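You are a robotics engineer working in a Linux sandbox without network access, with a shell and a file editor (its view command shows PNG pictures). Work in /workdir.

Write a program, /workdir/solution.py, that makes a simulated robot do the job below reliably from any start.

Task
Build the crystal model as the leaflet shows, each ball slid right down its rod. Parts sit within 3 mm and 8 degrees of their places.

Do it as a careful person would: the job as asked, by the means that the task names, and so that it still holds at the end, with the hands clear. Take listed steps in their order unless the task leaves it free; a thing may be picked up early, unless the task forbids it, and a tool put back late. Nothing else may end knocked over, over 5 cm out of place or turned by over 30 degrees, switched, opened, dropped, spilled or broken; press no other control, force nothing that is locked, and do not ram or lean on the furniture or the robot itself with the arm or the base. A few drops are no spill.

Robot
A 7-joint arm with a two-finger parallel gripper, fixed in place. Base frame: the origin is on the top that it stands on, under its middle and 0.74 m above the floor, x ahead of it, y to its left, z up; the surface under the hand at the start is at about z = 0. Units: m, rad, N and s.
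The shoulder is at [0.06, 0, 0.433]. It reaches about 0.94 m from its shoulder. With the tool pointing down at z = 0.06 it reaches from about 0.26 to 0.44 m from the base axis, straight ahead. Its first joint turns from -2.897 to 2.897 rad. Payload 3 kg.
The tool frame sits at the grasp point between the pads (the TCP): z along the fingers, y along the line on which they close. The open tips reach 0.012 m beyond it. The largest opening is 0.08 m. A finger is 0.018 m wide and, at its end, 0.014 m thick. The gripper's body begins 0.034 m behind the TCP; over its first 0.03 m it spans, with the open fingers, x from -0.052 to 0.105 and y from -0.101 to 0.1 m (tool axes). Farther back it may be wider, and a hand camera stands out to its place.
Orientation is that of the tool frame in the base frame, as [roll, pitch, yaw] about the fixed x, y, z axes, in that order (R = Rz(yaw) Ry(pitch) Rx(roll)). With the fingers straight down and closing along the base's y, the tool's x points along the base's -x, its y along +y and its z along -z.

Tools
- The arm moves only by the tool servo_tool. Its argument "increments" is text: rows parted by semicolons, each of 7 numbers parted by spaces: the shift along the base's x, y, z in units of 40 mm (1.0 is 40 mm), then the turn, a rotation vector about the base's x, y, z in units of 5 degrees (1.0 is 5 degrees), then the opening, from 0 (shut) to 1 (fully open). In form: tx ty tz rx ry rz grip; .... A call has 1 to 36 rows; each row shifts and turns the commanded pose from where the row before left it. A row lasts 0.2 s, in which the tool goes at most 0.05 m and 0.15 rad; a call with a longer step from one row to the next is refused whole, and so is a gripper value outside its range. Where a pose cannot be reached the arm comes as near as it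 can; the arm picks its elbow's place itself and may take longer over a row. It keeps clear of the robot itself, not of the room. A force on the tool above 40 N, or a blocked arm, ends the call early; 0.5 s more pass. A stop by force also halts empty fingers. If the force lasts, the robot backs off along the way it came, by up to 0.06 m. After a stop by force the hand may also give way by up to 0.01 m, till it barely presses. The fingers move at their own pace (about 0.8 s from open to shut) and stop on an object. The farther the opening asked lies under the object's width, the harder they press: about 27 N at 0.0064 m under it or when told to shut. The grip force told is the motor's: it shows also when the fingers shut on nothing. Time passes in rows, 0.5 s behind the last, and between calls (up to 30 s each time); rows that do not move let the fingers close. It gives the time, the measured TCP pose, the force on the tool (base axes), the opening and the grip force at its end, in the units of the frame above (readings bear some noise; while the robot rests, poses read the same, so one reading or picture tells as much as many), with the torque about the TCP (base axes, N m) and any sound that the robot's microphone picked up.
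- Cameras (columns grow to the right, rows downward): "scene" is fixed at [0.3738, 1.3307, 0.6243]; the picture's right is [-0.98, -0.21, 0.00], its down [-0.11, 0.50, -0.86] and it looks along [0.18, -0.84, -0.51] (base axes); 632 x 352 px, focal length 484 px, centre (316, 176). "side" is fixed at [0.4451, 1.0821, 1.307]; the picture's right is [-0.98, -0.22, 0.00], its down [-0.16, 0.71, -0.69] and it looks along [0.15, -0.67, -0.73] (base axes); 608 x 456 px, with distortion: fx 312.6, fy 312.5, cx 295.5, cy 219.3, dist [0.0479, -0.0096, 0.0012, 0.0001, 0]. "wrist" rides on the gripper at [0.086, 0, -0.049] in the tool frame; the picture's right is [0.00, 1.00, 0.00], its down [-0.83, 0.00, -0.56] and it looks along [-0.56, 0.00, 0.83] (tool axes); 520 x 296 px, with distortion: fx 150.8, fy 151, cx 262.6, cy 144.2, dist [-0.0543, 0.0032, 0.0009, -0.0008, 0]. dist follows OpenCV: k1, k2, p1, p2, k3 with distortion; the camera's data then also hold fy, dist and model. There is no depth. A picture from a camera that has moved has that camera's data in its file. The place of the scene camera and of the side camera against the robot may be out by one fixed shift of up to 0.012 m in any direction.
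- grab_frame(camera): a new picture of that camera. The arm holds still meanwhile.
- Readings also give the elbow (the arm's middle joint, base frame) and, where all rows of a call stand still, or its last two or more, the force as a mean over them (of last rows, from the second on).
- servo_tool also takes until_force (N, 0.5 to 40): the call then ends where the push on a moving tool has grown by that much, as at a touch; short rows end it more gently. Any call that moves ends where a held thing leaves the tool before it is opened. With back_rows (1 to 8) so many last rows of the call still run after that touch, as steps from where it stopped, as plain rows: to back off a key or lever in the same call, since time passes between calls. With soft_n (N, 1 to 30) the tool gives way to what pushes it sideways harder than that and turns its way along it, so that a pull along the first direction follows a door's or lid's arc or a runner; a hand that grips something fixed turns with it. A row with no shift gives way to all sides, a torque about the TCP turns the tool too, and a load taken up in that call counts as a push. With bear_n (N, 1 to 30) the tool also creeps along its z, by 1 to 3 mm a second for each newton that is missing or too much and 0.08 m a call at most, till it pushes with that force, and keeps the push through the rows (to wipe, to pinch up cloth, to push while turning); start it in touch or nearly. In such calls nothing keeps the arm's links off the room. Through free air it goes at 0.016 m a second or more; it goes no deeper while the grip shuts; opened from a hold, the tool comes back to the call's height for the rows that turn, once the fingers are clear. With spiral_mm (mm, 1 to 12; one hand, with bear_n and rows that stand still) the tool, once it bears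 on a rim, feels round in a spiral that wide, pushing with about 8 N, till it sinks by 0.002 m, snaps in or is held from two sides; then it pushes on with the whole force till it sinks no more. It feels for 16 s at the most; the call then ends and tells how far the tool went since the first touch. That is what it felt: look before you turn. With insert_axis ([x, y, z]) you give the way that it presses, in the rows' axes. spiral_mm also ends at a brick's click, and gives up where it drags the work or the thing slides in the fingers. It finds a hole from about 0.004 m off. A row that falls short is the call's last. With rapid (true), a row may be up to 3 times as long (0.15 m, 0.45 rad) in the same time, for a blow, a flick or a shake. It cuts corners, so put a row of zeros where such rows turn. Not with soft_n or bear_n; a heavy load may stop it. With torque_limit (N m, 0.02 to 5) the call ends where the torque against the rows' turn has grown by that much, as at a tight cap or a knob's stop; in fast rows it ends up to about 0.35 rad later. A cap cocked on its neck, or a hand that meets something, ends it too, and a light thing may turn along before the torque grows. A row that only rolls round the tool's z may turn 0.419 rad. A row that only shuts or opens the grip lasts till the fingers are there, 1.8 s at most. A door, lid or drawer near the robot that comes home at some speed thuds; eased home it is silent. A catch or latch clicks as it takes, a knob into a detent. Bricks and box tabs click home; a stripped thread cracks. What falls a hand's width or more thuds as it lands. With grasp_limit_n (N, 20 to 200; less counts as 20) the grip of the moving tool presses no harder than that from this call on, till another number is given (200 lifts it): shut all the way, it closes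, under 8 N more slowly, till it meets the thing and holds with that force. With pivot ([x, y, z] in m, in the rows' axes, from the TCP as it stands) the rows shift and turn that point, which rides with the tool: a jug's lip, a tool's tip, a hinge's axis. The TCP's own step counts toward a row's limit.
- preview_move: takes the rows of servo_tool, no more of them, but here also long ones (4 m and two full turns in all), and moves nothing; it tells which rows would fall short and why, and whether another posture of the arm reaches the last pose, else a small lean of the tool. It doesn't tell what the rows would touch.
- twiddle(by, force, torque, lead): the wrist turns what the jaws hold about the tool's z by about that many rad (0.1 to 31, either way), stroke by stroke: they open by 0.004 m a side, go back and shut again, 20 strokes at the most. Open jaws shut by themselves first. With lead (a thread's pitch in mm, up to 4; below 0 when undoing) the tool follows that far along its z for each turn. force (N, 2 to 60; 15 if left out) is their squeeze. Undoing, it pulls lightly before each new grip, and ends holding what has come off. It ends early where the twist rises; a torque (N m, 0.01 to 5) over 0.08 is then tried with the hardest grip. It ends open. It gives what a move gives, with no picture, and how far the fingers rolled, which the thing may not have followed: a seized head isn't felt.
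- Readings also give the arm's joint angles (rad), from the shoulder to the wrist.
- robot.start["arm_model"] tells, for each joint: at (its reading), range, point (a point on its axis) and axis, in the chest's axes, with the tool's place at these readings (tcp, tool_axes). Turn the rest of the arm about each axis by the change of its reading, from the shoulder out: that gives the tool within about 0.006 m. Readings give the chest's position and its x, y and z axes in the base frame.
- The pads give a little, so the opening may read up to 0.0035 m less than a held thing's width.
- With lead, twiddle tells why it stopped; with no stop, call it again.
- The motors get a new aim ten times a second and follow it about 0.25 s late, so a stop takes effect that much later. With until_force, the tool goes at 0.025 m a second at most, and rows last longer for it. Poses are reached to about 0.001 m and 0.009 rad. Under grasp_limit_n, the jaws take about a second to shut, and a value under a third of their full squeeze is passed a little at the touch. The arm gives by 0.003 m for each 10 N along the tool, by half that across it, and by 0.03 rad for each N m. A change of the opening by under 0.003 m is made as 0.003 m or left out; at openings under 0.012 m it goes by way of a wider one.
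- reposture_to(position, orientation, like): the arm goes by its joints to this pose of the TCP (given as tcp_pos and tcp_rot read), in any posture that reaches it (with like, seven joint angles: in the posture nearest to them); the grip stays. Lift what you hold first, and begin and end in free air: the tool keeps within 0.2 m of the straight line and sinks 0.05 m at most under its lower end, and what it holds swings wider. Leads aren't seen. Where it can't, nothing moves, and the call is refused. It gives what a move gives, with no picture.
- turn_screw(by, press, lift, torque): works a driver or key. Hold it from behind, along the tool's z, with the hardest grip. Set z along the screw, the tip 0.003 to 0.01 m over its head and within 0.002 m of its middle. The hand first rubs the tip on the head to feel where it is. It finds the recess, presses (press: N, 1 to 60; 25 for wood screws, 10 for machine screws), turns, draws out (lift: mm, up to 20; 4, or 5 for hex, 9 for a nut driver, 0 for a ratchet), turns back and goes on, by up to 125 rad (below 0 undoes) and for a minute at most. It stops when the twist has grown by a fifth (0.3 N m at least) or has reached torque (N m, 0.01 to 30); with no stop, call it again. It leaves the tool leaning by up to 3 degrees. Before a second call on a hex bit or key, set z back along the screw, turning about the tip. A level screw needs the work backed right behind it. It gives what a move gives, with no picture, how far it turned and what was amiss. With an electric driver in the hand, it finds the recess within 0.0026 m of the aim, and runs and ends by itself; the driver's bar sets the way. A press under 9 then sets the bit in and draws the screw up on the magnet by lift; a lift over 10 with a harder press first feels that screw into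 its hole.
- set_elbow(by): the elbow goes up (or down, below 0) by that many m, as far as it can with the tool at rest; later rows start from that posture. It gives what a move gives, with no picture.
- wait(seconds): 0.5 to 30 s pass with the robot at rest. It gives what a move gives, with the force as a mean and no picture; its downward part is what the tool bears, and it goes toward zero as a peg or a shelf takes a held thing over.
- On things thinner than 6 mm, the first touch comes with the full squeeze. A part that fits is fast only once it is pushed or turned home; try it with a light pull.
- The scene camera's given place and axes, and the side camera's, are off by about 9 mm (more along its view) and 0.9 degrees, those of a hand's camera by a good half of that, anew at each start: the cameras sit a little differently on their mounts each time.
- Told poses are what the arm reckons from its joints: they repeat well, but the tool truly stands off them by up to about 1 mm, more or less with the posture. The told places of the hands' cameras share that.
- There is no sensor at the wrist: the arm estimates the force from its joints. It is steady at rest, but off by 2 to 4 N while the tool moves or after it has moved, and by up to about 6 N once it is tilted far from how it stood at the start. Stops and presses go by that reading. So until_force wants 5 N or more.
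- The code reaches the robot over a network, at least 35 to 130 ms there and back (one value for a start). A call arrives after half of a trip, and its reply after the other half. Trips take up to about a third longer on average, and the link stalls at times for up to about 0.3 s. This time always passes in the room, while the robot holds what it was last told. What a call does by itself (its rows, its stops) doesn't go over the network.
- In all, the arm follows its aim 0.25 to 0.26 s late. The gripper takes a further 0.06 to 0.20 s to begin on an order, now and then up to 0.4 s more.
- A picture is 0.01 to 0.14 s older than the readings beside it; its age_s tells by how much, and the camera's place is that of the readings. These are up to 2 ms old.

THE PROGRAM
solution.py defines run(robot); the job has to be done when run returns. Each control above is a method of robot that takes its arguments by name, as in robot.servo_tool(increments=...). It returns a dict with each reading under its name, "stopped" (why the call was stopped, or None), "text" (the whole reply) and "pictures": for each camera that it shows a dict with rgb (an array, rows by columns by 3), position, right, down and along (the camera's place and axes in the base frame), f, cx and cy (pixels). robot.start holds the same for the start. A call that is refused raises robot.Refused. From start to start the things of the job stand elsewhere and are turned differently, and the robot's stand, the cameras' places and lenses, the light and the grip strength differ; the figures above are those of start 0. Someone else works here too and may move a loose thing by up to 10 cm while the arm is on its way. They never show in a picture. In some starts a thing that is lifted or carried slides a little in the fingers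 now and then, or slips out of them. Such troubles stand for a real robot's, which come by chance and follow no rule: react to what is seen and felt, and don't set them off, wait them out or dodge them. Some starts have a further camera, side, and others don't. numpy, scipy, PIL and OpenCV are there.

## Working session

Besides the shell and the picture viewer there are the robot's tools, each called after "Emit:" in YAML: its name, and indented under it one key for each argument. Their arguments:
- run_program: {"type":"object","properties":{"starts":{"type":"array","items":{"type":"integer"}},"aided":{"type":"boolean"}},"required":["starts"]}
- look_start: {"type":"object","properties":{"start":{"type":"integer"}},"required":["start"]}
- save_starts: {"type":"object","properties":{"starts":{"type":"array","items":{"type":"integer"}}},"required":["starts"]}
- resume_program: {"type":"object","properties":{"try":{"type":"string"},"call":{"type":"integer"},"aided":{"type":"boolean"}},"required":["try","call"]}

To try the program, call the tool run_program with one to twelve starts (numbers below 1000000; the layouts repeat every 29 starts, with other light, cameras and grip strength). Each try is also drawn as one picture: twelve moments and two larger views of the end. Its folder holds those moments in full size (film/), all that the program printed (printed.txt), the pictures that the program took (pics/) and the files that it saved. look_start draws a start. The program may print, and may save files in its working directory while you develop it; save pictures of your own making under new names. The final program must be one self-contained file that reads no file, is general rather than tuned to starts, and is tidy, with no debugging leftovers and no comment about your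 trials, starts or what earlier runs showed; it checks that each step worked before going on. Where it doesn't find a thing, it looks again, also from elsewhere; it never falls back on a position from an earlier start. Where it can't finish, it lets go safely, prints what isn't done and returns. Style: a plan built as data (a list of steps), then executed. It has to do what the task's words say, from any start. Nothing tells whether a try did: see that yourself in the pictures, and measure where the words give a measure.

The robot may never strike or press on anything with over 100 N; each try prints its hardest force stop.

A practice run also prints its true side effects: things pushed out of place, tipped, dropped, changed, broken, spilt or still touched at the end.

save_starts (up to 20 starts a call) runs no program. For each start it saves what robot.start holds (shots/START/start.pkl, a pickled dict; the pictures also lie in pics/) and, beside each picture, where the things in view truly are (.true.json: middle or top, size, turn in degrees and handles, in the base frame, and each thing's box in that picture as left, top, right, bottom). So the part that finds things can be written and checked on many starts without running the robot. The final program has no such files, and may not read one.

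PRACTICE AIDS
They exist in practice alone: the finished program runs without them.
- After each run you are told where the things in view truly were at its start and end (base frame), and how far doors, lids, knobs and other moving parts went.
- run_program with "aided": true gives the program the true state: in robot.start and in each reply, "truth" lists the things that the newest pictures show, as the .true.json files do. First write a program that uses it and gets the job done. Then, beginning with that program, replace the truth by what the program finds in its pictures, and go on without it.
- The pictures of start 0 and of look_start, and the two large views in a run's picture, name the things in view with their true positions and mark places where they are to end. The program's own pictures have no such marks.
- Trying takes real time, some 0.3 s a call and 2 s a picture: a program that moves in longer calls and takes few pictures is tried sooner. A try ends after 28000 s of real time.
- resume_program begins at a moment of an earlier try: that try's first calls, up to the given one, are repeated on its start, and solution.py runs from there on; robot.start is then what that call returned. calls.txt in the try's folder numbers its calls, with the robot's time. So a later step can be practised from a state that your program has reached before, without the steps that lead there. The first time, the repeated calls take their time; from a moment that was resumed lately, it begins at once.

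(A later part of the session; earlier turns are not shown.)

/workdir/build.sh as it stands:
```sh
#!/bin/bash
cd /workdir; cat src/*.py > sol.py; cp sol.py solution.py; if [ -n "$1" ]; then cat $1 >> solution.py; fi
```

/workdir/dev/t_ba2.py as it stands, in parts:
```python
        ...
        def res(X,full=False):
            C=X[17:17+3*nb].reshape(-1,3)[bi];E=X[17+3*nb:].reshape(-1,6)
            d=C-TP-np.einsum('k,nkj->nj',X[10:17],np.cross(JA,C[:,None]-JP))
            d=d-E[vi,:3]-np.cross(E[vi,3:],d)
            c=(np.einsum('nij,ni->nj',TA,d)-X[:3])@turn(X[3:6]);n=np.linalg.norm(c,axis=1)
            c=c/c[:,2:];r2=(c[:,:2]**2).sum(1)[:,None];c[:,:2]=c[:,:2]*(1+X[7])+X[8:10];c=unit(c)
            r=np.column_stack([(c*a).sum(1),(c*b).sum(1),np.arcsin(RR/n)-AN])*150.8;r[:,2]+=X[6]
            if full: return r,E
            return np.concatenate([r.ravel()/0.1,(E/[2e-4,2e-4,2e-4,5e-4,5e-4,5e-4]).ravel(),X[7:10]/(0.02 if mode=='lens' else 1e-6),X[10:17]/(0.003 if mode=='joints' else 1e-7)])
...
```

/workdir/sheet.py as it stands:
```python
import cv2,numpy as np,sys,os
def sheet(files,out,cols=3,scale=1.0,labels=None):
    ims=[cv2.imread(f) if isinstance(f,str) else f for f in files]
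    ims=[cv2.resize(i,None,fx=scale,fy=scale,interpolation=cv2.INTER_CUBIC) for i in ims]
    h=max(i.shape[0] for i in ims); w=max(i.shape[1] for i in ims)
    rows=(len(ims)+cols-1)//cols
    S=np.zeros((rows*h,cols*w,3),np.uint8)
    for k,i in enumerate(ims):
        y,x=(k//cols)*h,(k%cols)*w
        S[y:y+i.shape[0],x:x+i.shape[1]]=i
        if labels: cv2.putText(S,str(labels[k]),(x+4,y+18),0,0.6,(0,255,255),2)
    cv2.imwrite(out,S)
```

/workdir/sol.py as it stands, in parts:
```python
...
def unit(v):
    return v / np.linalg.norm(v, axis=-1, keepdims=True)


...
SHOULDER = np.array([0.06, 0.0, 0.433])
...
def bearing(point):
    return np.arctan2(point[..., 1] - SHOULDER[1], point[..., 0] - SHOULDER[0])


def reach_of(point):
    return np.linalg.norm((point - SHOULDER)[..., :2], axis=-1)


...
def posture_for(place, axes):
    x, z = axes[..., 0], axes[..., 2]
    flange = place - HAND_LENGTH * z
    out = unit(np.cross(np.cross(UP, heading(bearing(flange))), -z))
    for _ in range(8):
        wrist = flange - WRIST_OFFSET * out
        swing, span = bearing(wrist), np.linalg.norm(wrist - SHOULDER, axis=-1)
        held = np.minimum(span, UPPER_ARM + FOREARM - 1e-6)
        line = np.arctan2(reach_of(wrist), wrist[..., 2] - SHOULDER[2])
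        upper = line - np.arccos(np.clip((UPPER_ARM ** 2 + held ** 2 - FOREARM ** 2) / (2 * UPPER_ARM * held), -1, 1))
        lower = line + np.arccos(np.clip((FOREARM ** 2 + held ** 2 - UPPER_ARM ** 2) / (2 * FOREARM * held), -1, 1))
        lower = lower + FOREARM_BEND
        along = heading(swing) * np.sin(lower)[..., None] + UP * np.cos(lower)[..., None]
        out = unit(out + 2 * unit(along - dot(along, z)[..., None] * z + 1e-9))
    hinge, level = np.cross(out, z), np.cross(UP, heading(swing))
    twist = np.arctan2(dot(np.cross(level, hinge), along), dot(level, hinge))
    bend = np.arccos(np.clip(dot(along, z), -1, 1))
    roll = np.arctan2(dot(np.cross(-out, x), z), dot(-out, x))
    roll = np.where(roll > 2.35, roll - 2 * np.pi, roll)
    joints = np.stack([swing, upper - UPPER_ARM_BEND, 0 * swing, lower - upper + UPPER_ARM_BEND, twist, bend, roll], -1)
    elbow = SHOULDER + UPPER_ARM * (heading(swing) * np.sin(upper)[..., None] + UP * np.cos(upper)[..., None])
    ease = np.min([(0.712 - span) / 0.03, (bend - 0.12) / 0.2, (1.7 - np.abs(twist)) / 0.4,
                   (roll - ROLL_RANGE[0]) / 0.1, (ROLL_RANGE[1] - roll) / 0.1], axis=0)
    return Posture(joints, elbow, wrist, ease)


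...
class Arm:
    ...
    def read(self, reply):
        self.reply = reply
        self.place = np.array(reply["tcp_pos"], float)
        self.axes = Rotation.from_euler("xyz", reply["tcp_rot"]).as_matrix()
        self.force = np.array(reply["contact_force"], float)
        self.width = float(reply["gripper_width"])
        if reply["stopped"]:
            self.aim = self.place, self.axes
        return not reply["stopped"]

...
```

```bash
cd /workdir
cat > src/a_head.py <<'E'
"""Builds the crystal model of the leaflet, with the wrist camera as the only eye."""
from dataclasses import dataclass

import cv2
import numpy as np
from scipy import ndimage
from scipy.optimize import least_squares
from scipy.spatial.transform import Rotation


# ---------------------------------------------------------------- the kit and the plan (m)

@dataclass(frozen=True)
class Kind:
    """A bored ball. Its ends lie `below` and `above` the ball's centre, and the pads take it at `hold`."""
    name: str
    colour: str
    below: float
    above: float
    hold: float

    @property
    def radius(self):
        return RADIUS[self.colour]

    @property
    def stemmed(self):
        return self.above > self.radius

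    @property
    def width(self):
        return 2 * (STEM_RADIUS if self.stemmed else self.radius)


@dataclass(frozen=True)
class Step:
    """A part goes on one of these rods, where its ball ends at this height."""
    kind: Kind
    rods: tuple
    height: float
    where: str


RADIUS = {"red": 0.015, "green": 0.018, "blue": 0.013}
STEM_RADIUS, ROD_RADIUS = 0.0055, 0.002
RED = Kind("red ball", "red", 0.0135, 0.0135, 0.0)
BLUE = Kind("two-stemmed blue ball", "blue", 0.0415, 0.0415, 0.029)
LONG_GREEN = Kind("long-stemmed green ball", "green", 0.0165, 0.0935, 0.080)
GREEN = Kind("plain green ball", "green", 0.0165, 0.0165, 0.0)

PLATE_HALF, PLATE_TOP, PITCH = 0.085, 0.016, 0.055
TIPS = np.array([[0, 0, 0.176]]
                + [[x * PITCH, y * PITCH, 0.120] for x, y in ((1, 0), (0, 1), (-1, 0), (0, -1))]
                + [[x * PITCH, y * PITCH, 0.176] for x, y in ((1, 1), (-1, 1), (-1, -1), (1, -1))])
CENTRE, FACES, CORNERS = (0,), (1, 2, 3, 4), (5, 6, 7, 8)
TRAY_HALF, TRAY_TOP, PEG_TOP = np.array([0.115, 0.07]), 0.008, 0.021
PEGS = np.array([[x, y, 0] for x in (-0.087, -0.029, 0.029, 0.087) for y in (-0.033, 0.033)])

PLAN = ([Step(RED, CENTRE, 0.038, "the foot of the centre rod"),
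         Step(BLUE, CENTRE, 0.093, "the centre rod"),
         Step(RED, CENTRE, 0.148, "the top of the centre rod")]
        + 4 * [Step(RED, FACES, 0.093, "a short rod")]
        + 4 * [Step(LONG_GREEN, CORNERS, 0.038, "the foot of a corner rod")]
        + 4 * [Step(GREEN, CORNERS, 0.148, "the top of a corner rod")])


# ---------------------------------------------------------------- vectors

UP = np.array([0.0, 0.0, 1.0])
LEVEL = np.array([1.0, 1.0, 0.0])


def length(v):
    return np.linalg.norm(v, axis=-1)


def unit(v):
    return v / np.maximum(length(v), 1e-12)[..., None]


def dot(a, b):
    return (a * b).sum(-1)


def angle_between(a, b):
    return np.arccos(np.clip(dot(a, b), -1, 1))


def across(d):
    """Two unit vectors square to d and to each other."""
    a = unit(np.cross(d, np.where(np.abs(d[..., :1]) < 0.8, [1.0, 0.0, 0.0], [0.0, 1.0, 0.0])))
    return a, np.cross(d, a)


def circle(d, count):
    """Unit vectors all round the direction d, along a new last-but-one axis."""
    a, b = across(d)
    around = np.linspace(0, 2 * np.pi, count, endpoint=False)[:, None]
    return np.cos(around) * a[..., None, :] + np.sin(around) * b[..., None, :]


def heading(angle):
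    angle = np.asarray(angle, float)
    return np.stack([np.cos(angle), np.sin(angle), np.zeros_like(angle)], -1)


def turn(vector):
    return Rotation.from_rotvec(vector).as_matrix()


def turn_onto(a, b):
    """The shortest turn that takes the direction a to b."""
    return turn(unit(np.cross(a, b)) * angle_between(a, b))
E
cat > src/b_view.py <<'E'


# ---------------------------------------------------------------- pictures

def told_axes(picture):
    return Rotation.from_matrix(np.column_stack([picture["right"], picture["down"], picture["along"]])).as_matrix()


def tool_pose(reply):
    return np.array(reply["tcp_pos"], float), Rotation.from_euler("xyz", reply["tcp_rot"]).as_matrix()


class Mount:
    """Where the camera is told to sit on the tool, and the error (shift, turn) that is found in that."""

    def __init__(self, reply):
        picture, (place, axes) = reply["pictures"]["wrist"], tool_pose(reply)
        self.place, self.axes = (picture["position"] - place) @ axes, axes.T @ told_axes(picture)
        self.error = np.zeros(6)


class View:
    """A wrist picture with the poses of the camera and the tool."""

    def __init__(self, picture, mount):
        raw = np.asarray(picture["rgb"], np.float32)
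        self.rgb = cv2.GaussianBlur(raw, (0, 0), 0.5)
        self.light = cv2.GaussianBlur((raw / 255) ** 2.2, (0, 0), 0.5)
        self.mount = mount
        self.told_place, self.told_axes = np.asarray(picture["position"], float), told_axes(picture)
        self.tool_axes = self.told_axes @ mount.axes.T
        self.tool_place = self.told_place - self.tool_axes @ mount.place
        self.f = float(picture["f"])
        self.lens = np.array([[self.f, 0, picture["cx"]], [0, picture.get("fy", self.f), picture["cy"]], [0, 0, 1]])
        self.dist = np.asarray(picture.get("dist", np.zeros(5)), float)

    @property
    def place(self):
        return self.told_place + self.told_axes @ self.mount.error[:3]

    @property
    def axes(self):
        return self.told_axes @ turn(self.mount.error[3:])

    def project(self, points):
        """Pixels of points in the base frame; far off the picture for those it can't see."""
        c = (points - self.place) @ self.axes
        depth = np.maximum(c[..., 2], 1e-6)
        x, y = c[..., 0] / depth, c[..., 1] / depth
        r2 = np.minimum(x * x + y * y, 7.0)
        k1, k2, p1, p2, k3 = self.dist
        gain = 1 + r2 * (k1 + r2 * (k2 + r2 * k3))
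        u = x * gain + 2 * p1 * x * y + p2 * (r2 + 2 * x * x)
        v = y * gain + 2 * p2 * x * y + p1 * (r2 + 2 * y * y)
        uv = np.stack([u, v], -1) * np.diag(self.lens)[:2] + self.lens[:2, 2] - 0.5
        return np.where((r2 < 7.0)[..., None], uv, -99.0)

    def rays(self, uv):
        flat = cv2.undistortPointsIter(np.asarray(uv, float).reshape(-1, 1, 2) + 0.5, self.lens, self.dist,
                                       None, None, (cv2.TERM_CRITERIA_COUNT, 20, 0)).reshape(-1, 2)
        return unit(np.column_stack([flat, np.ones(len(flat))])) @ self.axes.T

    def frames(self, points):
        uv = self.project(points)
        return ((uv >= 1) & (uv <= np.array(self.rgb.shape[1::-1]) - 2)).all(-1)

    def shows(self, points, blobs=()):
        """Which points lie in the picture, behind neither the hand nor a blob (x, y, z, radius)."""
        eye = (self.place - self.tool_place) @ self.tool_axes
        ray = (points - self.place) @ self.tool_axes
        share = (eye[0] + 0.011) / np.maximum(-ray[..., 0], 1e-9)
        y, z = eye[1] + share * ray[..., 1], eye[2] + share * ray[..., 2]
        seen = self.frames(points) & ~((share < 1) & (z < 0.016) & ((np.abs(y) < 0.075) | (z < -0.025)))
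        if len(blobs):
            ray, to = unit(points - self.place), blobs[:, :3] - self.place
            along = ray @ to.T
            near = dot(to, to) - along ** 2 < (blobs[:, 3] + 2 * along / self.f) ** 2
            seen &= ~(near & (along > 0) & (along < length(points - self.place)[..., None])).any(-1)
        return seen

    def sample(self, image, points):
        uv = self.project(points)
        where = [uv[..., 1].ravel(), uv[..., 0].ravel()]
        planes = image[None] if image.ndim == 2 else image.transpose(2, 0, 1)
        values = np.stack([ndimage.map_coordinates(plane, where, order=1, mode="nearest") for plane in planes], -1)
        return values.reshape(uv.shape[:-1] + image.shape[2:])


def is_colour(rgb, colour):
    r, g, b = rgb[..., 0], rgb[..., 1], rgb[..., 2]
    if colour == "red":
        return (r > 1.8 * g + 6) & (r > 1.8 * b + 6)
    if colour == "green":
        return (g > 1.35 * r + 5) & (g > 1.2 * b + 4)
    return (b > 1.7 * r + 6) & (b > 1.3 * g + 4)


def peak(curves, where, span=7):
    """The middle of each curve's highest hump, among the places `where`."""
    near = np.abs(np.arange(curves.shape[-1]) - curves.argmax(-1)[..., None]) <= span
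    weight = np.maximum(curves - 0.4 * curves.max(-1, keepdims=True), 0) * near + 1e-12
    return dot(weight, where) / weight.sum(-1)


# ---------------------------------------------------------------- balls in one picture

@dataclass
class Sighting:
    """The outline of a ball in one view: a cone with its axis in the camera's frame."""
    view: View
    colour: str
    axis: np.ndarray
    angle: float
    support: float

    @property
    def ray(self):
        return self.view.axes @ self.axis

    @property
    def distance(self):
        return RADIUS[self.colour] / np.sin(self.angle)

    @property
    def centre(self):
        return self.view.place + self.ray * self.distance

    def at_height(self, z):
        return self.view.place + self.ray * (z - self.view.place[2]) / self.ray[2]

    def miss(self, point):
        return length(np.cross(point - self.view.place, self.ray))


def rim_points(view, ray, angle, colour, reach):
    """Rays on the ball's rim, searched within `reach` pixels of the given cone."""
    outward = circle(ray, 64)
    steps = np.arange(-reach - 2.5, reach + 2.51, 0.25)
    angles = angle + steps / view.f
    points = view.place + np.cos(angles)[:, None] * ray + np.sin(angles)[:, None] * outward[:, None]
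    profiles = view.sample(view.rgb, points)
    slopes = length(np.diff(view.sample(view.light, points), axis=1))
    coloured = is_colour(profiles, colour)
    found = []
    for k in np.flatnonzero(view.frames(points).all(1)):
        ends = np.flatnonzero(coloured[k, :-1] & ~coloured[k, 1:])
        ends = ends[(ends >= 7) & (ends < len(steps) - 10)]
        if not len(ends):
            continue
        end = ends[np.argmin(np.abs(steps[ends]))]
        inner, outer = profiles[k, end - 7:end - 3].mean(0), profiles[k, end + 7:end + 11].mean(0)
        if length(outer - inner) > 25 and is_colour(inner, colour) and not is_colour(outer, colour):
            edge = angle + peak(slopes[k, end - 5:end + 10], steps[end - 5:end + 10] + 0.125) / view.f
            found.append(np.cos(edge) * ray + np.sin(edge) * outward[k])
    return np.array(found)


def fit_cone(rays, angle, pixel):
    """The cone of about that angle on which most of the rays lie."""
    picks = np.random.default_rng(0).integers(len(rays), size=(200, 3))
    picks = rays[picks[(np.diff(np.sort(picks), axis=1) > 1).all(1)]]
    axes = np.cross(picks[:, 1] - picks[:, 0], picks[:, 2] - picks[:, 0])
    axes = unit(axes * np.sign(dot(axes, picks[:, 0]))[:, None])
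    angles = angle_between(axes, picks[:, 0])
    misses = (angle_between(axes[:, None], rays) - angles[:, None]) / pixel
    score = np.exp(-(misses / 0.4) ** 2).sum(1) * (np.abs(angles / angle - 1) < 0.25)
    if not len(score) or score.max() < 8:
        return None
    miss = misses[np.argmax(score)]
    for _ in range(4):
        weight = np.exp(-(miss / 0.6) ** 2)
        plane = np.linalg.lstsq(rays * weight[:, None], weight, rcond=None)[0]
        axis, angle = unit(plane), np.arccos(min(1 - 1e-9, 1 / length(plane)))
        miss = (angle_between(rays, axis) - angle) / pixel
    return axis, angle, (np.abs(miss) < 0.55).sum() / 64


def sight(view, centre, colour, reach=3.0):
    """Measures the ball that is expected at `centre`, or gives None."""
    distance = length(centre - view.place)
    if distance < 2 * RADIUS[colour] or not view.frames(centre):
        return None
    ray, angle = unit(centre - view.place), np.arcsin(RADIUS[colour] / distance)
    for span in (reach, 1.5):
        rim = rim_points(view, ray, angle, colour, span)
        cone = fit_cone(rim, angle, 1 / view.f) if len(rim) >= 16 else None
        if cone is None:
            return None
        ray, angle, support = cone
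    return Sighting(view, colour, ray @ view.axes, angle, support) if support > 0.33 else None


def find_balls(view, colour, height=0.025):
    """All balls of a colour that lie at about this height."""
    radius, mask = RADIUS[colour], is_colour(view.rgb, colour).astype(np.float32)
    rows, columns = np.nonzero(cv2.morphologyEx(mask, cv2.MORPH_CLOSE, np.ones((5, 5))))
    keep = (rows + columns) % 2 == 0
    if not keep.any():
        return []
    rays = view.rays(np.column_stack([columns[keep], rows[keep]]))
    rays = rays[rays[:, 2] < -0.3]
    distances = (height - view.place[2]) / rays[:, 2]
    centres = view.place + rays * distances[:, None]
    ring = radius * circle(rays, 16)
    cover = [view.sample(mask, centres[:, None] + size * ring).mean(1) for size in (0.5, 0.8, 1.35)]
    score = (0.3 * cover[0] + 0.7 * cover[1] - 0.8 * cover[2]) * in_reach(centres)
    found = []
    for _ in range(24):
        if not len(score) or score.max() < 0.4:
            break
        best = np.argmax(score)
        angle = radius / distances[best]
        score[rays @ rays[best] > np.cos(0.9 * angle)] = 0
        seen = sight(view, centres[best], colour, reach=max(2.5, 0.3 * view.f * angle))
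        if seen and abs(seen.angle - angle) < 0.7 / view.f + 0.14 * seen.angle:
            if all(angle_between(seen.ray, other.ray) > 0.6 * seen.angle for other in found):
                found.append(seen)
    return found
E
python - <<'E'
s=open('/workdir/src/c_kin.py').read()
s=s.replace('''    return np.linalg.norm((point - SHOULDER)[..., :2], axis=-1)
''','''    return length((point - SHOULDER) * LEVEL)


def in_reach(point):
    return (reach_of(point) > 0.42) & (reach_of(point) < 0.96)


def polar(reach, angle, height):
    return SHOULDER * LEVEL + reach * heading(angle) + height * UP
''').replace("np.linalg.norm(wrist - SHOULDER, axis=-1)","length(wrist - SHOULDER)").replace("np.arccos(np.clip(dot(along, z), -1, 1))","angle_between(along, z)")
open('/workdir/src/c_kin.py','w').write(s)
s=open('/workdir/src/d_arm.py').read()
s=s.replace('''        self.place = np.array(reply["tcp_pos"], float)
        self.axes = Rotation.from_euler("xyz", reply["tcp_rot"]).as_matrix()
''','''        self.place, self.axes = tool_pose(reply)
''').replace("np.linalg.norm(","length(")
open('/workdir/src/d_arm.py','w').write(s)
E
cat > src/e_parts.py <<'E'


# ---------------------------------------------------------------- parts in several pictures

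@dataclass(eq=False)
class Part:
    """`axis` runs along the bore toward the upper end; it is None while unknown."""
    kind: Kind
    centre: np.ndarray
    axis: np.ndarray

    @property
    def upright(self):
        return self.axis is not None and self.axis[2] > np.cos(np.radians(20))

    def moved(self, place, axes):
        """This part, given in a frame at (place, axes), in the outer frame."""
        return Part(self.kind, place + axes @ self.centre, None if self.axis is None else axes @ self.axis)

    def within(self, place, axes):
        return self.moved(-place @ axes, axes.T)

    def blobs(self):
        """Spheres (x, y, z, radius) that make up the part."""
        blobs = [[*self.centre, self.kind.radius]]
        if self.kind.stemmed and self.axis is not None:
            for along in np.linspace(-self.kind.below + 0.003, self.kind.above - 0.003, 14):
                blobs.append([*(self.centre + along * self.axis), STEM_RADIUS + 0.001])
        return np.array(blobs)


def triangulate(sightings):
    """The centre that fits the sightings' directions and sizes best."""
    matrix, target = np.zeros((3, 3)), np.zeros(3)
    for seen in sightings:
        along = np.outer(seen.ray, seen.ray)
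        weight = (np.eye(3) - along + along * seen.angle ** 2) * (seen.support * seen.angle) ** 2
        matrix, target = matrix + weight, target + weight @ seen.centre
    return np.linalg.solve(matrix, target)


def group_sightings(sightings, tolerance):
    """Sorts sightings into groups that show the same ball from different places."""
    def backing(point, colour):
        near = sorted((s for s in left if s.colour == colour and s.miss(point) < tolerance),
                      key=lambda s: -s.miss(point))
        return list({id(s.view): s for s in near}.values())

    left, groups = list(sightings), []
    while left:
        seeds = [(s.at_height(z), s.colour) for s in left
                 for z in ((0.019, 0.046) if s.colour == "blue" else (0.019,))]
        group = max((backing(*seed) for seed in seeds), key=lambda g: sum(s.support for s in g))
        if len(group) < 2:
            break
        group = max(group, backing(triangulate(group), group[0].colour), key=len)
        left = [s for s in left if all(s is not used for used in group)]
        groups.append(group)
    return groups


def calibrate(mount, sightings):
    """Finds the error of the camera's mount from plain colour balls seen from several poses."""
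    sightings = [s for s in sightings if s.support > 0.6 and s.colour != "blue"]
    for tolerance in (0.02, 0.008):
        groups = [g for g in group_sightings(sightings, tolerance) if len(g) > 2]
        if len(groups) < 4:
            return False
        seen = [s for g in groups for s in g]
        ball = np.array([k for k, g in enumerate(groups) for _ in g])
        places, axes = np.array([s.view.told_place for s in seen]), np.array([s.view.told_axes for s in seen])
        first, second = across(np.array([s.axis for s in seen]))
        angles, radii = np.array([s.angle for s in seen]), np.array([RADIUS[s.colour] for s in seen])
        on_tray = np.array([TRAY_TOP + (RED if g[0].colour == "red" else GREEN).below for g in groups])

        def misfit(x):
            centres = x[6:].reshape(-1, 3)
            c = (np.einsum("nij,ni->nj", axes, centres[ball] - places) - x[:3]) @ turn(x[3:6])
            pixels = np.array([dot(unit(c), first), dot(unit(c), second), np.arcsin(radii / length(c)) - angles])
            return np.concatenate([pixels.ravel() * seen[0].view.f / 0.2, (centres[:, 2] - on_tray) / 0.0008,
                                   x[:6] / np.repeat([0.02, 0.05], 3)])

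        x = np.concatenate([mount.error] + [triangulate(g) for g in groups])
        for loss in ("soft_l1", "cauchy"):
            x = least_squares(misfit, x, loss=loss, x_scale="jac", max_nfev=60).x
        mount.error = x[:6]
    return True


def directions(about, spread, step):
    """Directions within `spread` of `about`, some `step` apart."""
    count = int(4 * np.pi / step ** 2 * (1 - np.cos(spread)) / 2) + 1
    k = np.arange(count)
    z = 1 - (1 - np.cos(spread)) * k / count
    a, b = across(about)
    around = k[:, None] * np.pi * (3 - 5 ** 0.5)
    return z[:, None] * about + np.sqrt(1 - z * z)[:, None] * (np.cos(around) * a + np.sin(around) * b)


def hole_contrast(view, kind, centre, axes):
    """How much darker than its surroundings the bore's mouth is, if it lay along these axes; NaN where hidden."""
    sunk = 0.0 if kind.stemmed else 0.0025
    mouth = centre + (kind.above - sunk) * axes
    ring = circle(axes, 12)
    shade = np.log(view.light.sum(-1) + 0.003)
    inner = np.concatenate([mouth[:, None] + 0.0022 * ring, mouth[:, None] + 0.001 * ring[:, ::2]], 1)
    outer = mouth[:, None] + (0.0045 if kind.stemmed else 0.0055) * ring
    contrast = np.percentile(view.sample(shade, outer), 30, axis=1) - view.sample(shade, inner).mean(1)
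    facing = dot(unit(view.place - mouth), axes) > (0.25 if kind.stemmed else 0.45)
    return np.where(facing & view.frames(mouth), contrast, np.nan)


def stem_cover(view, colour, centre, axes):
    """How much of the ball's face round these axes is bright and without its colour; NaN where hidden."""
    root = centre + RADIUS[colour] * axes
    rgb = view.sample(view.rgb, root[:, None] + 0.003 * circle(axes, 6))
    bare = ~is_colour(rgb, colour) & (rgb.min(-1) > 0.6 * rgb.max(-1)) & (rgb.max(-1) > 35)
    return np.where(dot(unit(view.place - root), axes) > 0.3, bare.mean(1), np.nan)


def agreed(scores, doubt):
    """The mean over the views that have a say, drawn toward zero where they are few."""
    scores = np.array(scores)
    return np.nansum(scores, 0) / (np.isfinite(scores).sum(0) + doubt)


def identify(colour, centre, views):
    """Tells which kind of part a ball belongs to, and how its bore lies."""
    axes = directions(UP, np.radians(115), 0.08)
    views = [view for view in views if length(view.place - centre) < 0.42 and view.shows(centre)]
    if not views:
        return Part({"red": RED, "green": GREEN, "blue": BLUE}[colour], centre, None)
    if colour != "red":
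        stem = agreed([stem_cover(view, colour, centre, axes) for view in views], 0.5)
        if colour == "blue":
            return Part(BLUE, centre, UP if centre[2] > 0.035 else axes[np.argmax(stem)])
        if stem[0] > 0.55:
            return Part(LONG_GREEN, centre, UP)
        if stem.max() > 0.7:
            return Part(LONG_GREEN, centre, axes[np.argmax(stem)])
    kind = RED if colour == "red" else GREEN
    hole = agreed([hole_contrast(view, kind, centre, sign * axes) for view in views for sign in (1, -1)], 1.0)
    axis = axes[np.argmax(hole)]
    print(colour, centre.round(4), len(views), "hole %.2f up %.2f" % (hole.max(), hole[:12].max()), np.degrees(np.arccos(axis[2])).round(), "" if colour == "red" else (stem[0].round(2), stem.max().round(2)))
    if hole.max() < 0.2:
        return Part(kind, centre, None)
    return Part(kind, centre, UP if axis[2] > np.cos(np.radians(22)) else axis * np.copysign(1, axis[2]))
E
./build.sh; cat > dev/t_inv.py <<'E'
import sys,pickle,time;sys.path.insert(0,'.')
from sol import *
np.set_printoptions(precision=4,suppress=True,linewidth=160)
def truths(L):
    out={}
    for l in L:
      for t in l['r']['truth']:
        if t['name'].endswith('ball') or 'base' in t['name']:
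            c=np.array(t['centre'])
            if 'long' in t['name']: c[2]-=0.0385
            out[tuple(t['centre'])]=(t['name'],c,t['tilt'],t['yaw'])
    return list(out.values())
def load(s,n=11):
    L=pickle.load(open(f'runs/005_start{s}/log.pkl','rb'))
    m=Mount(pickle.load(open(f'shots/{s}/start.pkl','rb')))
    V=[View(l['r']['pictures']['wrist'],m) for l in L]
    S=[g for v in V[:n] for col in RADIUS for g in find_balls(v,col,0.04 if col=='blue' else 0.022)]
    calibrate(m,S)
    return L,m,V,S
if __name__=='__main__':
  for s in (0,2,13,24,9,23):
    t0=time.time();L,m,V,S=load(s,8);T=truths(L)
    G=group_sightings(S,0.008);E=[]
    print(s,m.error[:3]*1000,np.degrees(m.error[3:]),len(G),'t %.1f'%(time.time()-t0))
    import io,contextlib
    for g in G:
        c=triangulate(g);f=io.StringIO()
        with contextlib.redirect_stdout(f): p=identify(g[0].colour,c,V[:8])
        t=min(T,key=lambda t:length(t[1]-c));E.append(c-t[1])
        bad=length(c-t[1])>0.004 or t[0]!=p.kind.name or p.upright!=(t[2] in (0,180))
        if bad or not p.upright or s==0: print('  ','BAD' if bad else '',len(g),t[0],t[2],p.kind.name,f.getvalue().strip(),(c-t[1])*1000 if bad else '')
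    print('  err',np.median(E,0)*1000,np.std(E,0)*1000)
E
python dev/t_inv.py
```

```text
0 [-0.9749 -0.3538  6.1236] [-0.1772 -0.2779 -0.4447] 16 t 3.8
    8 red ball 0 red ball red [0.4239 0.6753 0.0217] 3 hole 0.56 up 0.56 4.0 
    8 red ball 0 red ball red [0.4593 0.5463 0.0212] 3 hole 0.66 up 0.66 3.0 
    8 red ball 0 red ball red [0.5062 0.5931 0.0211] 3 hole 0.64 up 0.64 3.0 
    8 red ball 0 red ball red [0.465  0.6342 0.0213] 3 hole 0.61 up 0.61 0.0 
   BAD 7 plain green ball 0 long-stemmed green ball  [ 1.9221 -1.0741 -0.2157]
    7 red ball 0 red ball red [0.2603 0.7    0.0134] 1 hole 0.30 up 0.30 4.0 
    6 red ball 0 red ball red [0.3769 0.6287 0.0212] 3 hole 0.44 up 0.44 3.0 
   BAD 6 plain green ball 0 long-stemmed green ball  [ 2.1981 -1.4165 -0.2059]
    6 plain green ball 0 plain green ball green [0.8485 0.2144 0.0247] 2 hole 1.06 up 1.06 4.0 (np.float64(0.0), np.float64(0.67)) 
    7 long-stemmed green ball 0 long-stemmed green ball  
    6 long-stemmed green ball 0 long-stemmed green ball  
    5 plain green ball 0 plain green ball green [0.8125 0.2598 0.0249] 3 hole 0.97 up 0.97 0.0 (np.float64(0.0), np.float64(0.67)) 
    6 long-stemmed green ball 0 long-stemmed green ball  
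    5 long-stemmed green ball 0 long-stemmed green ball  
   BAD 2 long-stemmed green ball 0 two-stemmed blue ball  [ -66.0986 -362.6784   29.7371]
   BAD 2 long-stemmed green ball 0 two-stemmed blue ball  [ -15.1521 -171.1688   12.4707]
  err [ 2.0907 -1.1649  0.0273] [16.7639 94.2737  7.6222]
2 [-0.4912 -6.9095  2.3401] [ 0.1701  0.5421 -0.3429] 15 t 4.0
   BAD 8 plain green ball 0 long-stemmed green ball  [ 0.4548 -0.326  -0.8492]
   BAD 7 plain green ball 0 long-stemmed green ball  [ 0.8811 -0.1675 -0.7052]
   BAD 7 plain green ball 0 long-stemmed green ball  [ 0.2179 -0.1974 -0.4732]
  err [ 0.4878  0.6595 -0.6142] [0.3511 0.7879 0.543 ]
13 [ 2.1265 -0.3174  6.0858] [-0.1234 -0.396  -0.2618] 15 t 3.5
   BAD 6 plain green ball 0 long-stemmed green ball  [ 0.6939  0.8792 -0.0941]
    5 plain green ball 101 plain green ball green [0.8297 0.2521 0.016 ] 2 hole 0.10 up -0.05 85.0 (np.float64(0.0), np.float64(0.67)) 
  err [0.5998 0.2026 0.0011] [0.4547 0.4267 0.4826]
24 [-4.1297 -1.3613 -2.423 ] [ 0.1036  0.2568 -0.0682] 16 t 3.9
    6 red ball 100 red ball red [0.651  0.5197 0.0132] 2 hole 0.00 up -0.02 46.0 
   BAD 2 long-stemmed green ball 0 two-stemmed blue ball  [-145.2201  -79.2072   10.9379]
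  err [-0.5922  0.3678 -0.1669] [35.0144 19.2953  2.7613]
9 [ 1.7961 -0.4032  8.9641] [ 0.0449 -0.2408  0.7251] 16 t 3.2
   BAD 2 long-stemmed green ball 0 two-stemmed blue ball  [-368.2529  -17.9518   25.8343]
  err [-1.4776  0.4079  0.2843] [88.7992  4.4968  6.3184]
23 [4.6072 4.5191 4.6394] [-0.6688  0.198   0.6056] 15 t 3.2
   BAD 7 plain green ball 0 long-stemmed green ball  [-0.128  -1.2418 -0.2895]
   BAD 7 plain green ball 0 long-stemmed green ball  [-0.2159 -1.499  -0.1485]
    7 red ball 80 red ball red [0.6433 0.5146 0.013 ] 2 hole 0.01 up -0.06 60.0 
   BAD 7 plain green ball 0 long-stemmed green ball  [ 0.0775 -1.6157 -0.2378]
  err [ 0.1293 -1.0137  0.0839] [0.179  0.3653 0.4837]
```

```bash
cd /workdir; cat > src/f_base.py <<'E'


# ---------------------------------------------------------------- the bench from above

class Chart:
    """A square grid on the bench round a middle point."""
    CELL, COUNT = 0.004, 320

    def __init__(self, middle):
        self.corner = middle * LEVEL - self.CELL * self.COUNT / 2 * LEVEL
        x, y = np.meshgrid(np.arange(self.COUNT), np.arange(self.COUNT), indexing="ij")
        self.points = self.corner + self.CELL * np.stack([x, y, 0 * x], -1)

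    def at(self, layer, points):
        cells = (points - self.corner)[..., :2] / self.CELL
        values = ndimage.map_coordinates(layer, cells.reshape(-1, 2).T, order=1, mode="nearest")
        return values.reshape(points.shape[:-1])

    def colours(self, views, height):
        """Log brightness, redness and blueness of the plane at this height, and where it was seen."""
        points, layers = self.points + height * UP, []
        for view in views:
            rgb = np.log(view.sample(view.rgb, points) + 3)
            layer = np.stack([rgb[..., 1], rgb[..., 0] - rgb[..., 1], rgb[..., 2] - rgb[..., 1]], -1)
            seen = view.shows(points) & (unit(view.place - points)[..., 2] > 0.55)
            usual = seen & (np.abs(reach_of(points) - 0.72) < 0.16) & (length(points - view.place) < 0.55)
            if usual.sum() > 500:
                bright = layer[usual][layer[usual][:, 0] > np.percentile(layer[usual][:, 0], 30)]
                layers.append(np.where(seen[..., None], layer - np.median(bright, 0), np.inf))
        layers = np.sort(layers, 0)
        count = np.isfinite(layers).sum(0, keepdims=True)
        low, high = (np.take_along_axis(layers, np.maximum(k, 0), 0)[0] for k in ((count - 1) // 2, count // 2))
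        return np.where(count[0] > 0, (low + high) / 2, 0).astype(np.float32), count[0, ..., 0] > 0

    def rectangles(self, layer, half, wanted):
        """The best places (score, middle, yaw) of rectangles in which the layer is higher than round about."""
        size = int((length(half) + 0.025) / self.CELL)
        local = self.CELL * np.stack(np.meshgrid(*2 * [np.arange(-size, size + 1)], indexing="ij"), -1)
        yaws, scores = np.arange(0, np.pi / 2 if half[0] == half[1] else np.pi, np.radians(3)), []
        for yaw in yaws:
            x, y = np.moveaxis(local @ turn(yaw * UP)[:2, :2], -1, 0)
            sides = []
            for out, along, (far, wide) in ((x, y, half), (-x, y, half), (y, x, half[::-1]), (-y, x, half[::-1])):
                kernel = (far - out) * np.exp(-((out - far) / 0.008) ** 2) * (np.abs(along) < wide)
                inner, outer = np.maximum(kernel, 0), np.maximum(-kernel, 0)
                sides.append(cv2.filter2D(layer, -1, inner / inner.sum() - outer / outer.sum()))
            scores.append(0.5 * np.min(sides, 0) + 0.5 * np.mean(sides, 0))
        scores, found = np.array(scores) * in_reach(self.points), []
        for _ in range(wanted):
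            k, i, j = np.unravel_index(np.argmax(scores), scores.shape)
            found.append((scores[k, i, j], self.points[i, j], yaws[k]))
            scores[:, length(self.points - self.points[i, j]) < 2 * half[1]] = 0
        return found


# ---------------------------------------------------------------- the model's base

def plate_marks(view, place, axes, blobs, reach):
    """Points on the plate's outline: (point, way across the edge, offset seen that way, weight)."""
    out = np.repeat(heading(np.arange(4) * np.pi / 2), 20, 0) @ axes.T
    along = np.cross(axes[:, 2], out)
    points = place + PLATE_HALF * out + np.tile(np.linspace(-0.078, 0.078, 20), 4)[:, None] * along
    points = points + PLATE_TOP * axes[:, 2] * (dot(view.place - points, out) < 0)[:, None]
    way = unit(np.cross(along, points - view.place))
    way *= np.sign(dot(way, out))[:, None]
    pixel = length(points - view.place) / view.f
    steps = np.arange(-reach - 2, reach + 2.1, 0.25)
    line = points[:, None] + (pixel[:, None] * steps)[..., None] * way[:, None]
    light = np.mean([view.sample(view.light, line + s * along[:, None]).sum(-1) for s in (-0.002, 0, 0.002)], 0)
    rise = np.diff(light, axis=1)
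    first = np.argmax(np.diff(np.log(light + 0.01), axis=1), 1)
    rise = rise * (np.abs(np.arange(rise.shape[1]) - first[:, None] - 1) < 8)
    strength = rise.max(1) / (np.take_along_axis(light, first[:, None], 1)[:, 0] + 0.01)
    good = view.shows(points, blobs) & view.frames(line).all(1) & (strength > 0.06)
    offset = peak(rise, steps[:-1] + 0.125) * pixel
    return points[good], way[good], offset[good], 1 / (0.35 * pixel[good])


def rod_marks(view, place, axes, bare_from, blobs, reach):
    """Points on the middle lines of the rods where these are bare, in the form of plate_marks."""
    local = np.array([[*tip[:2], z] for tip, low in zip(TIPS, bare_from)
                      for z in np.arange(tip[2] - 0.006, low + 0.004, -0.005)])
    points = place + local @ axes.T
    way = np.cross(axes[:, 2], unit(points - view.place))
    slant, way = length(way), unit(way)
    pixel = length(points - view.place) / view.f
    steps = np.arange(-reach - 1, reach + 1.1, 0.25)
    half = np.maximum(ROD_RADIUS, 1.1 * pixel)[:, None]
    edges = []
    for side in (-half, half):
        line = points[:, None] + (side + pixel[:, None] * steps)[..., None] * way[:, None]
        light = np.mean([view.sample(view.light, line + s * axes[:, 2]) for s in (-0.002, 0, 0.002)], 0)
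        edges.append(length(np.diff(light, axis=1)) / (length(light).mean(1, keepdims=True) + 0.02))
    both = np.sqrt(edges[0] * edges[1])
    good = view.shows(points, blobs) & (slant > 0.25) & (both.max(1) > 0.035)
    offset = peak(both, steps[:-1] + 0.125, span=5) * pixel
    return points[good], way[good], offset[good], 1 / (0.4 * pixel[good])


def fit_base(views, place, axes, bare_from, blobs):
    """The base's pose refined on its edges and rods, and the share of the marks that agree with it."""
    for reach in (6.0, 3.0, 1.5, 1.5):
        marks = [plate_marks(view, place, axes, b, reach) for view, b in zip(views, blobs)]
        if reach < 4:
            marks += [rod_marks(view, place, axes, bare_from, b, min(reach, 2.0)) for view, b in zip(views, blobs)]
        points, way, offset, weight = (np.concatenate(column) for column in zip(*marks))
        if len(points) < 20:
            return place, axes, 0.0
        slopes = np.hstack([way, np.cross(points - place, way)])
        lean = np.cross(axes[:, 2], UP)
        priors, wanted = np.eye(6)[2:5] / np.array([[0.001], [0.0012], [0.0012]]), np.r_[0, 0, -place[2], lean]
        change = np.zeros(6)
        for scale in (3 * reach, 2 * reach, reach, 1.5, 1.5):
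            trust = weight / np.hypot(1, (offset - slopes @ change) * weight / scale)
            change = np.linalg.lstsq(np.vstack([slopes * trust[:, None], priors]),
                                     np.r_[offset * trust, priors @ wanted], rcond=None)[0]
        place, axes = place + change[:3], turn(change[3:]) @ axes
    return place, axes, np.mean(np.abs(offset - slopes @ change) * weight < 1.5)
E
./build.sh; cat > dev/t_base.py <<'E'
import sys,pickle,time;sys.path.insert(0,'.');sys.path.insert(0,'dev')
from sol import *
from t_inv import load,truths
from sheet import sheet
np.set_printoptions(precision=2,suppress=True,linewidth=160)
ims=[];maps=[]
bare=np.array([0.026]+4*[0.08]+4*[0.02])
def draw(v,place,axes,k=3):
    im=cv2.resize(v.rgb[:,:,::-1].astype(np.uint8),None,fx=k,fy=k,interpolation=cv2.INTER_CUBIC)
    for m in (plate_marks(v,place,axes,(),1.5),rod_marks(v,place,axes,bare,(),1.5)):
        for p,w,o,wt in zip(*m):
            q=(v.project(p+w*o)+.5)*k;cv2.circle(im,tuple(q.astype(int)),1,(0,255,0) if abs(o*wt)<1.5 else (0,0,255),-1)
    for t in TIPS: cv2.circle(im,tuple(((v.project(place+axes@t)+.5)*k).astype(int)),2,(255,0,255),-1)
    return im
if __name__=='__main__':
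 for s in (0,2,13,24,9,23):
    L,m,V,S=load(s,8);T=truths(L);b=[t for t in T if 'base' in t[0]][0]
    t0=time.time();ch=Chart(polar(0.65,bearing(b[1]),0));col,seen=ch.colours(V[1:8],0.01)
    R=ch.rectangles(-np.clip(col[...,0],-0.8,0),np.array([PLATE_HALF]*2),2)
    Y=ch.rectangles(np.clip(col[...,1]-col[...,2],0,0.3),TRAY_HALF,3)
    print(s,'t %.1f'%(time.time()-t0),[round(float(r[0]),2) for r in R+Y],(R[0][1]-b[1])[:2]*1000,(np.degrees(R[0][2])-b[3]+45)%90-45)
    im=np.clip(128+col*[150,500,500],0,255).astype(np.uint8)[...,[2,0,1]].copy()
    for (sc,c,y),h in zip([R[0]]+Y[:2],[np.array([PLATE_HALF]*2),TRAY_HALF,TRAY_HALF]):
        P=c+np.array([[h[0],h[1],0],[-h[0],h[1],0],[-h[0],-h[1],0],[h[0],-h[1],0]])@turn(y*UP).T
        cv2.polylines(im,[np.round((P-ch.corner)[:,1::-1]/ch.CELL).astype(int)],True,(255,255,255))
    maps.append(im)
    p0,a0,ok=fit_base(V[2:8],R[0][1],turn(R[0][2]*UP),bare,[()]*6);print('  all',(p0-b[1]*LEVEL)*1000,np.degrees(np.cross(UP,a0[:,2]))[:2],ok)
    for i in range(7,11):
        p,a,ok=fit_base([V[i]],p0,a0,bare,[()]);print('  ',i,'foot',(p-p0)*1000,'tip',(p+a@TIPS[0]-p0-a0@TIPS[0])*1000,'%.2f'%ok)
        if s==0: ims.append(draw(V[i],p,a)[100:800,380:1280])
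 sheet(ims,'pics/a.png',cols=2);sheet(maps,'pics/b.png',cols=3,scale=1.6)
E
python dev/t_base.py
```

```text
0 t 1.9 [0.42, 0.13, 0.11, 0.09, 0.04] [1.44 1.2 ] 0.0
  all [ 2.26 -0.52  3.71] [0.14 0.01] 0.8635838150289017
   7 foot [ 0.2  -0.31  0.3 ] tip [-0.14 -0.18  0.3 ] 0.95
   8 foot [-0.22 -0.28 -0.04] tip [-0.48 -0.25 -0.04] 0.89
   9 foot [-0.25  0.1  -0.03] tip [-0.63  0.41 -0.03] 0.87
   10 foot [ 0.55 -0.34 -0.04] tip [ 0.47 -0.2  -0.04] 0.94
2 t 1.5 [0.41, 0.15, 0.11, 0.08, 0.04] [-0.17  1.74] 1.0
  all [0.14 0.36 3.5 ] [ 0.03 -0.02] 0.8006644518272426
   7 foot [ 0.34 -0.59  0.28] tip [ 0.07 -0.46  0.28] 0.88
   8 foot [ 0.01 -0.4  -0.16] tip [-0.07 -0.45 -0.16] 0.89
   9 foot [-0.95 -0.77  0.1 ] tip [-1.21 -0.96  0.1 ] 0.89
   10 foot [-0.16  0.32 -0.08] tip [-0.35 -0.02 -0.09] 0.95
13 t 1.6 [0.4, 0.14, 0.1, 0.09, 0.06] [-1.86 -0.03] 1.0
  all [-0.02  0.15  3.88] [ 0.   -0.01] 0.7965714285714286
   7 foot [ 0.23 -0.08 -0.5 ] tip [-0.01 -0.17 -0.5 ] 0.79
   8 foot [-0.38 -0.04 -1.15] tip [-0.28 -0.09 -1.15] 0.93
   9 foot [-0.28 -0.33 -1.37] tip [ 0.05 -0.49 -1.37] 0.86
   10 foot [-0.32 -0.12 -0.58] tip [-0.33 -0.49 -0.59] 0.89
24 t 1.8 [0.41, 0.16, 0.12, 0.08, 0.04] [-1.37 -0.19] -1.0
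  all [-0.27  0.6   3.91] [ 0.09 -0.16] 0.8248337028824834
   7 foot [ 0.12  0.35 -0.27] tip [ 0.13  0.42 -0.27] 0.87
   8 foot [-0.62  0.24 -0.91] tip [ 0.03  0.81 -0.91] 0.86
   9 foot [-0.54  0.23 -1.03] tip [-0.    0.52 -1.03] 0.89
   10 foot [-0.43  0.06 -0.63] tip [-0.18  0.34 -0.63] 0.89
9 t 1.8 [0.39, 0.16, 0.11, 0.08, 0.07] [-2.83  1.01] -1.0
  all [-1.8   0.61  4.23] [-0.26  0.01] 0.8438502673796792
   7 foot [ 0.43  0.54 -1.24] tip [ 0.28  0.13 -1.24] 0.89
   8 foot [ 0.05  1.14 -0.85] tip [ 0.36  0.59 -0.85] 0.94
   9 foot [ 1.18  1.16 -1.06] tip [ 1.36  0.12 -1.06] 0.82
   10 foot [-0.79 -0.51 -0.75] tip [-0.74 -0.74 -0.74] 0.87
23 t 1.9 [0.45, 0.13, 0.11, 0.09, 0.09] [-1.26 -1.12] -1.0
  all [ 0.36 -1.06  4.37] [ 0.09 -0.03] 0.7619047619047619
   7 foot [-0.16  0.33 -1.39] tip [-0.35  0.43 -1.39] 0.76
   8 foot [-0.32  0.13 -0.97] tip [-0.43  0.51 -0.97] 0.90
   9 foot [-0.15  0.99 -0.73] tip [-0.08  1.25 -0.73] 0.83
   10 foot [ 0.14 -0.22 -0.86] tip [ 0.06 -0.02 -0.86] 0.85
```

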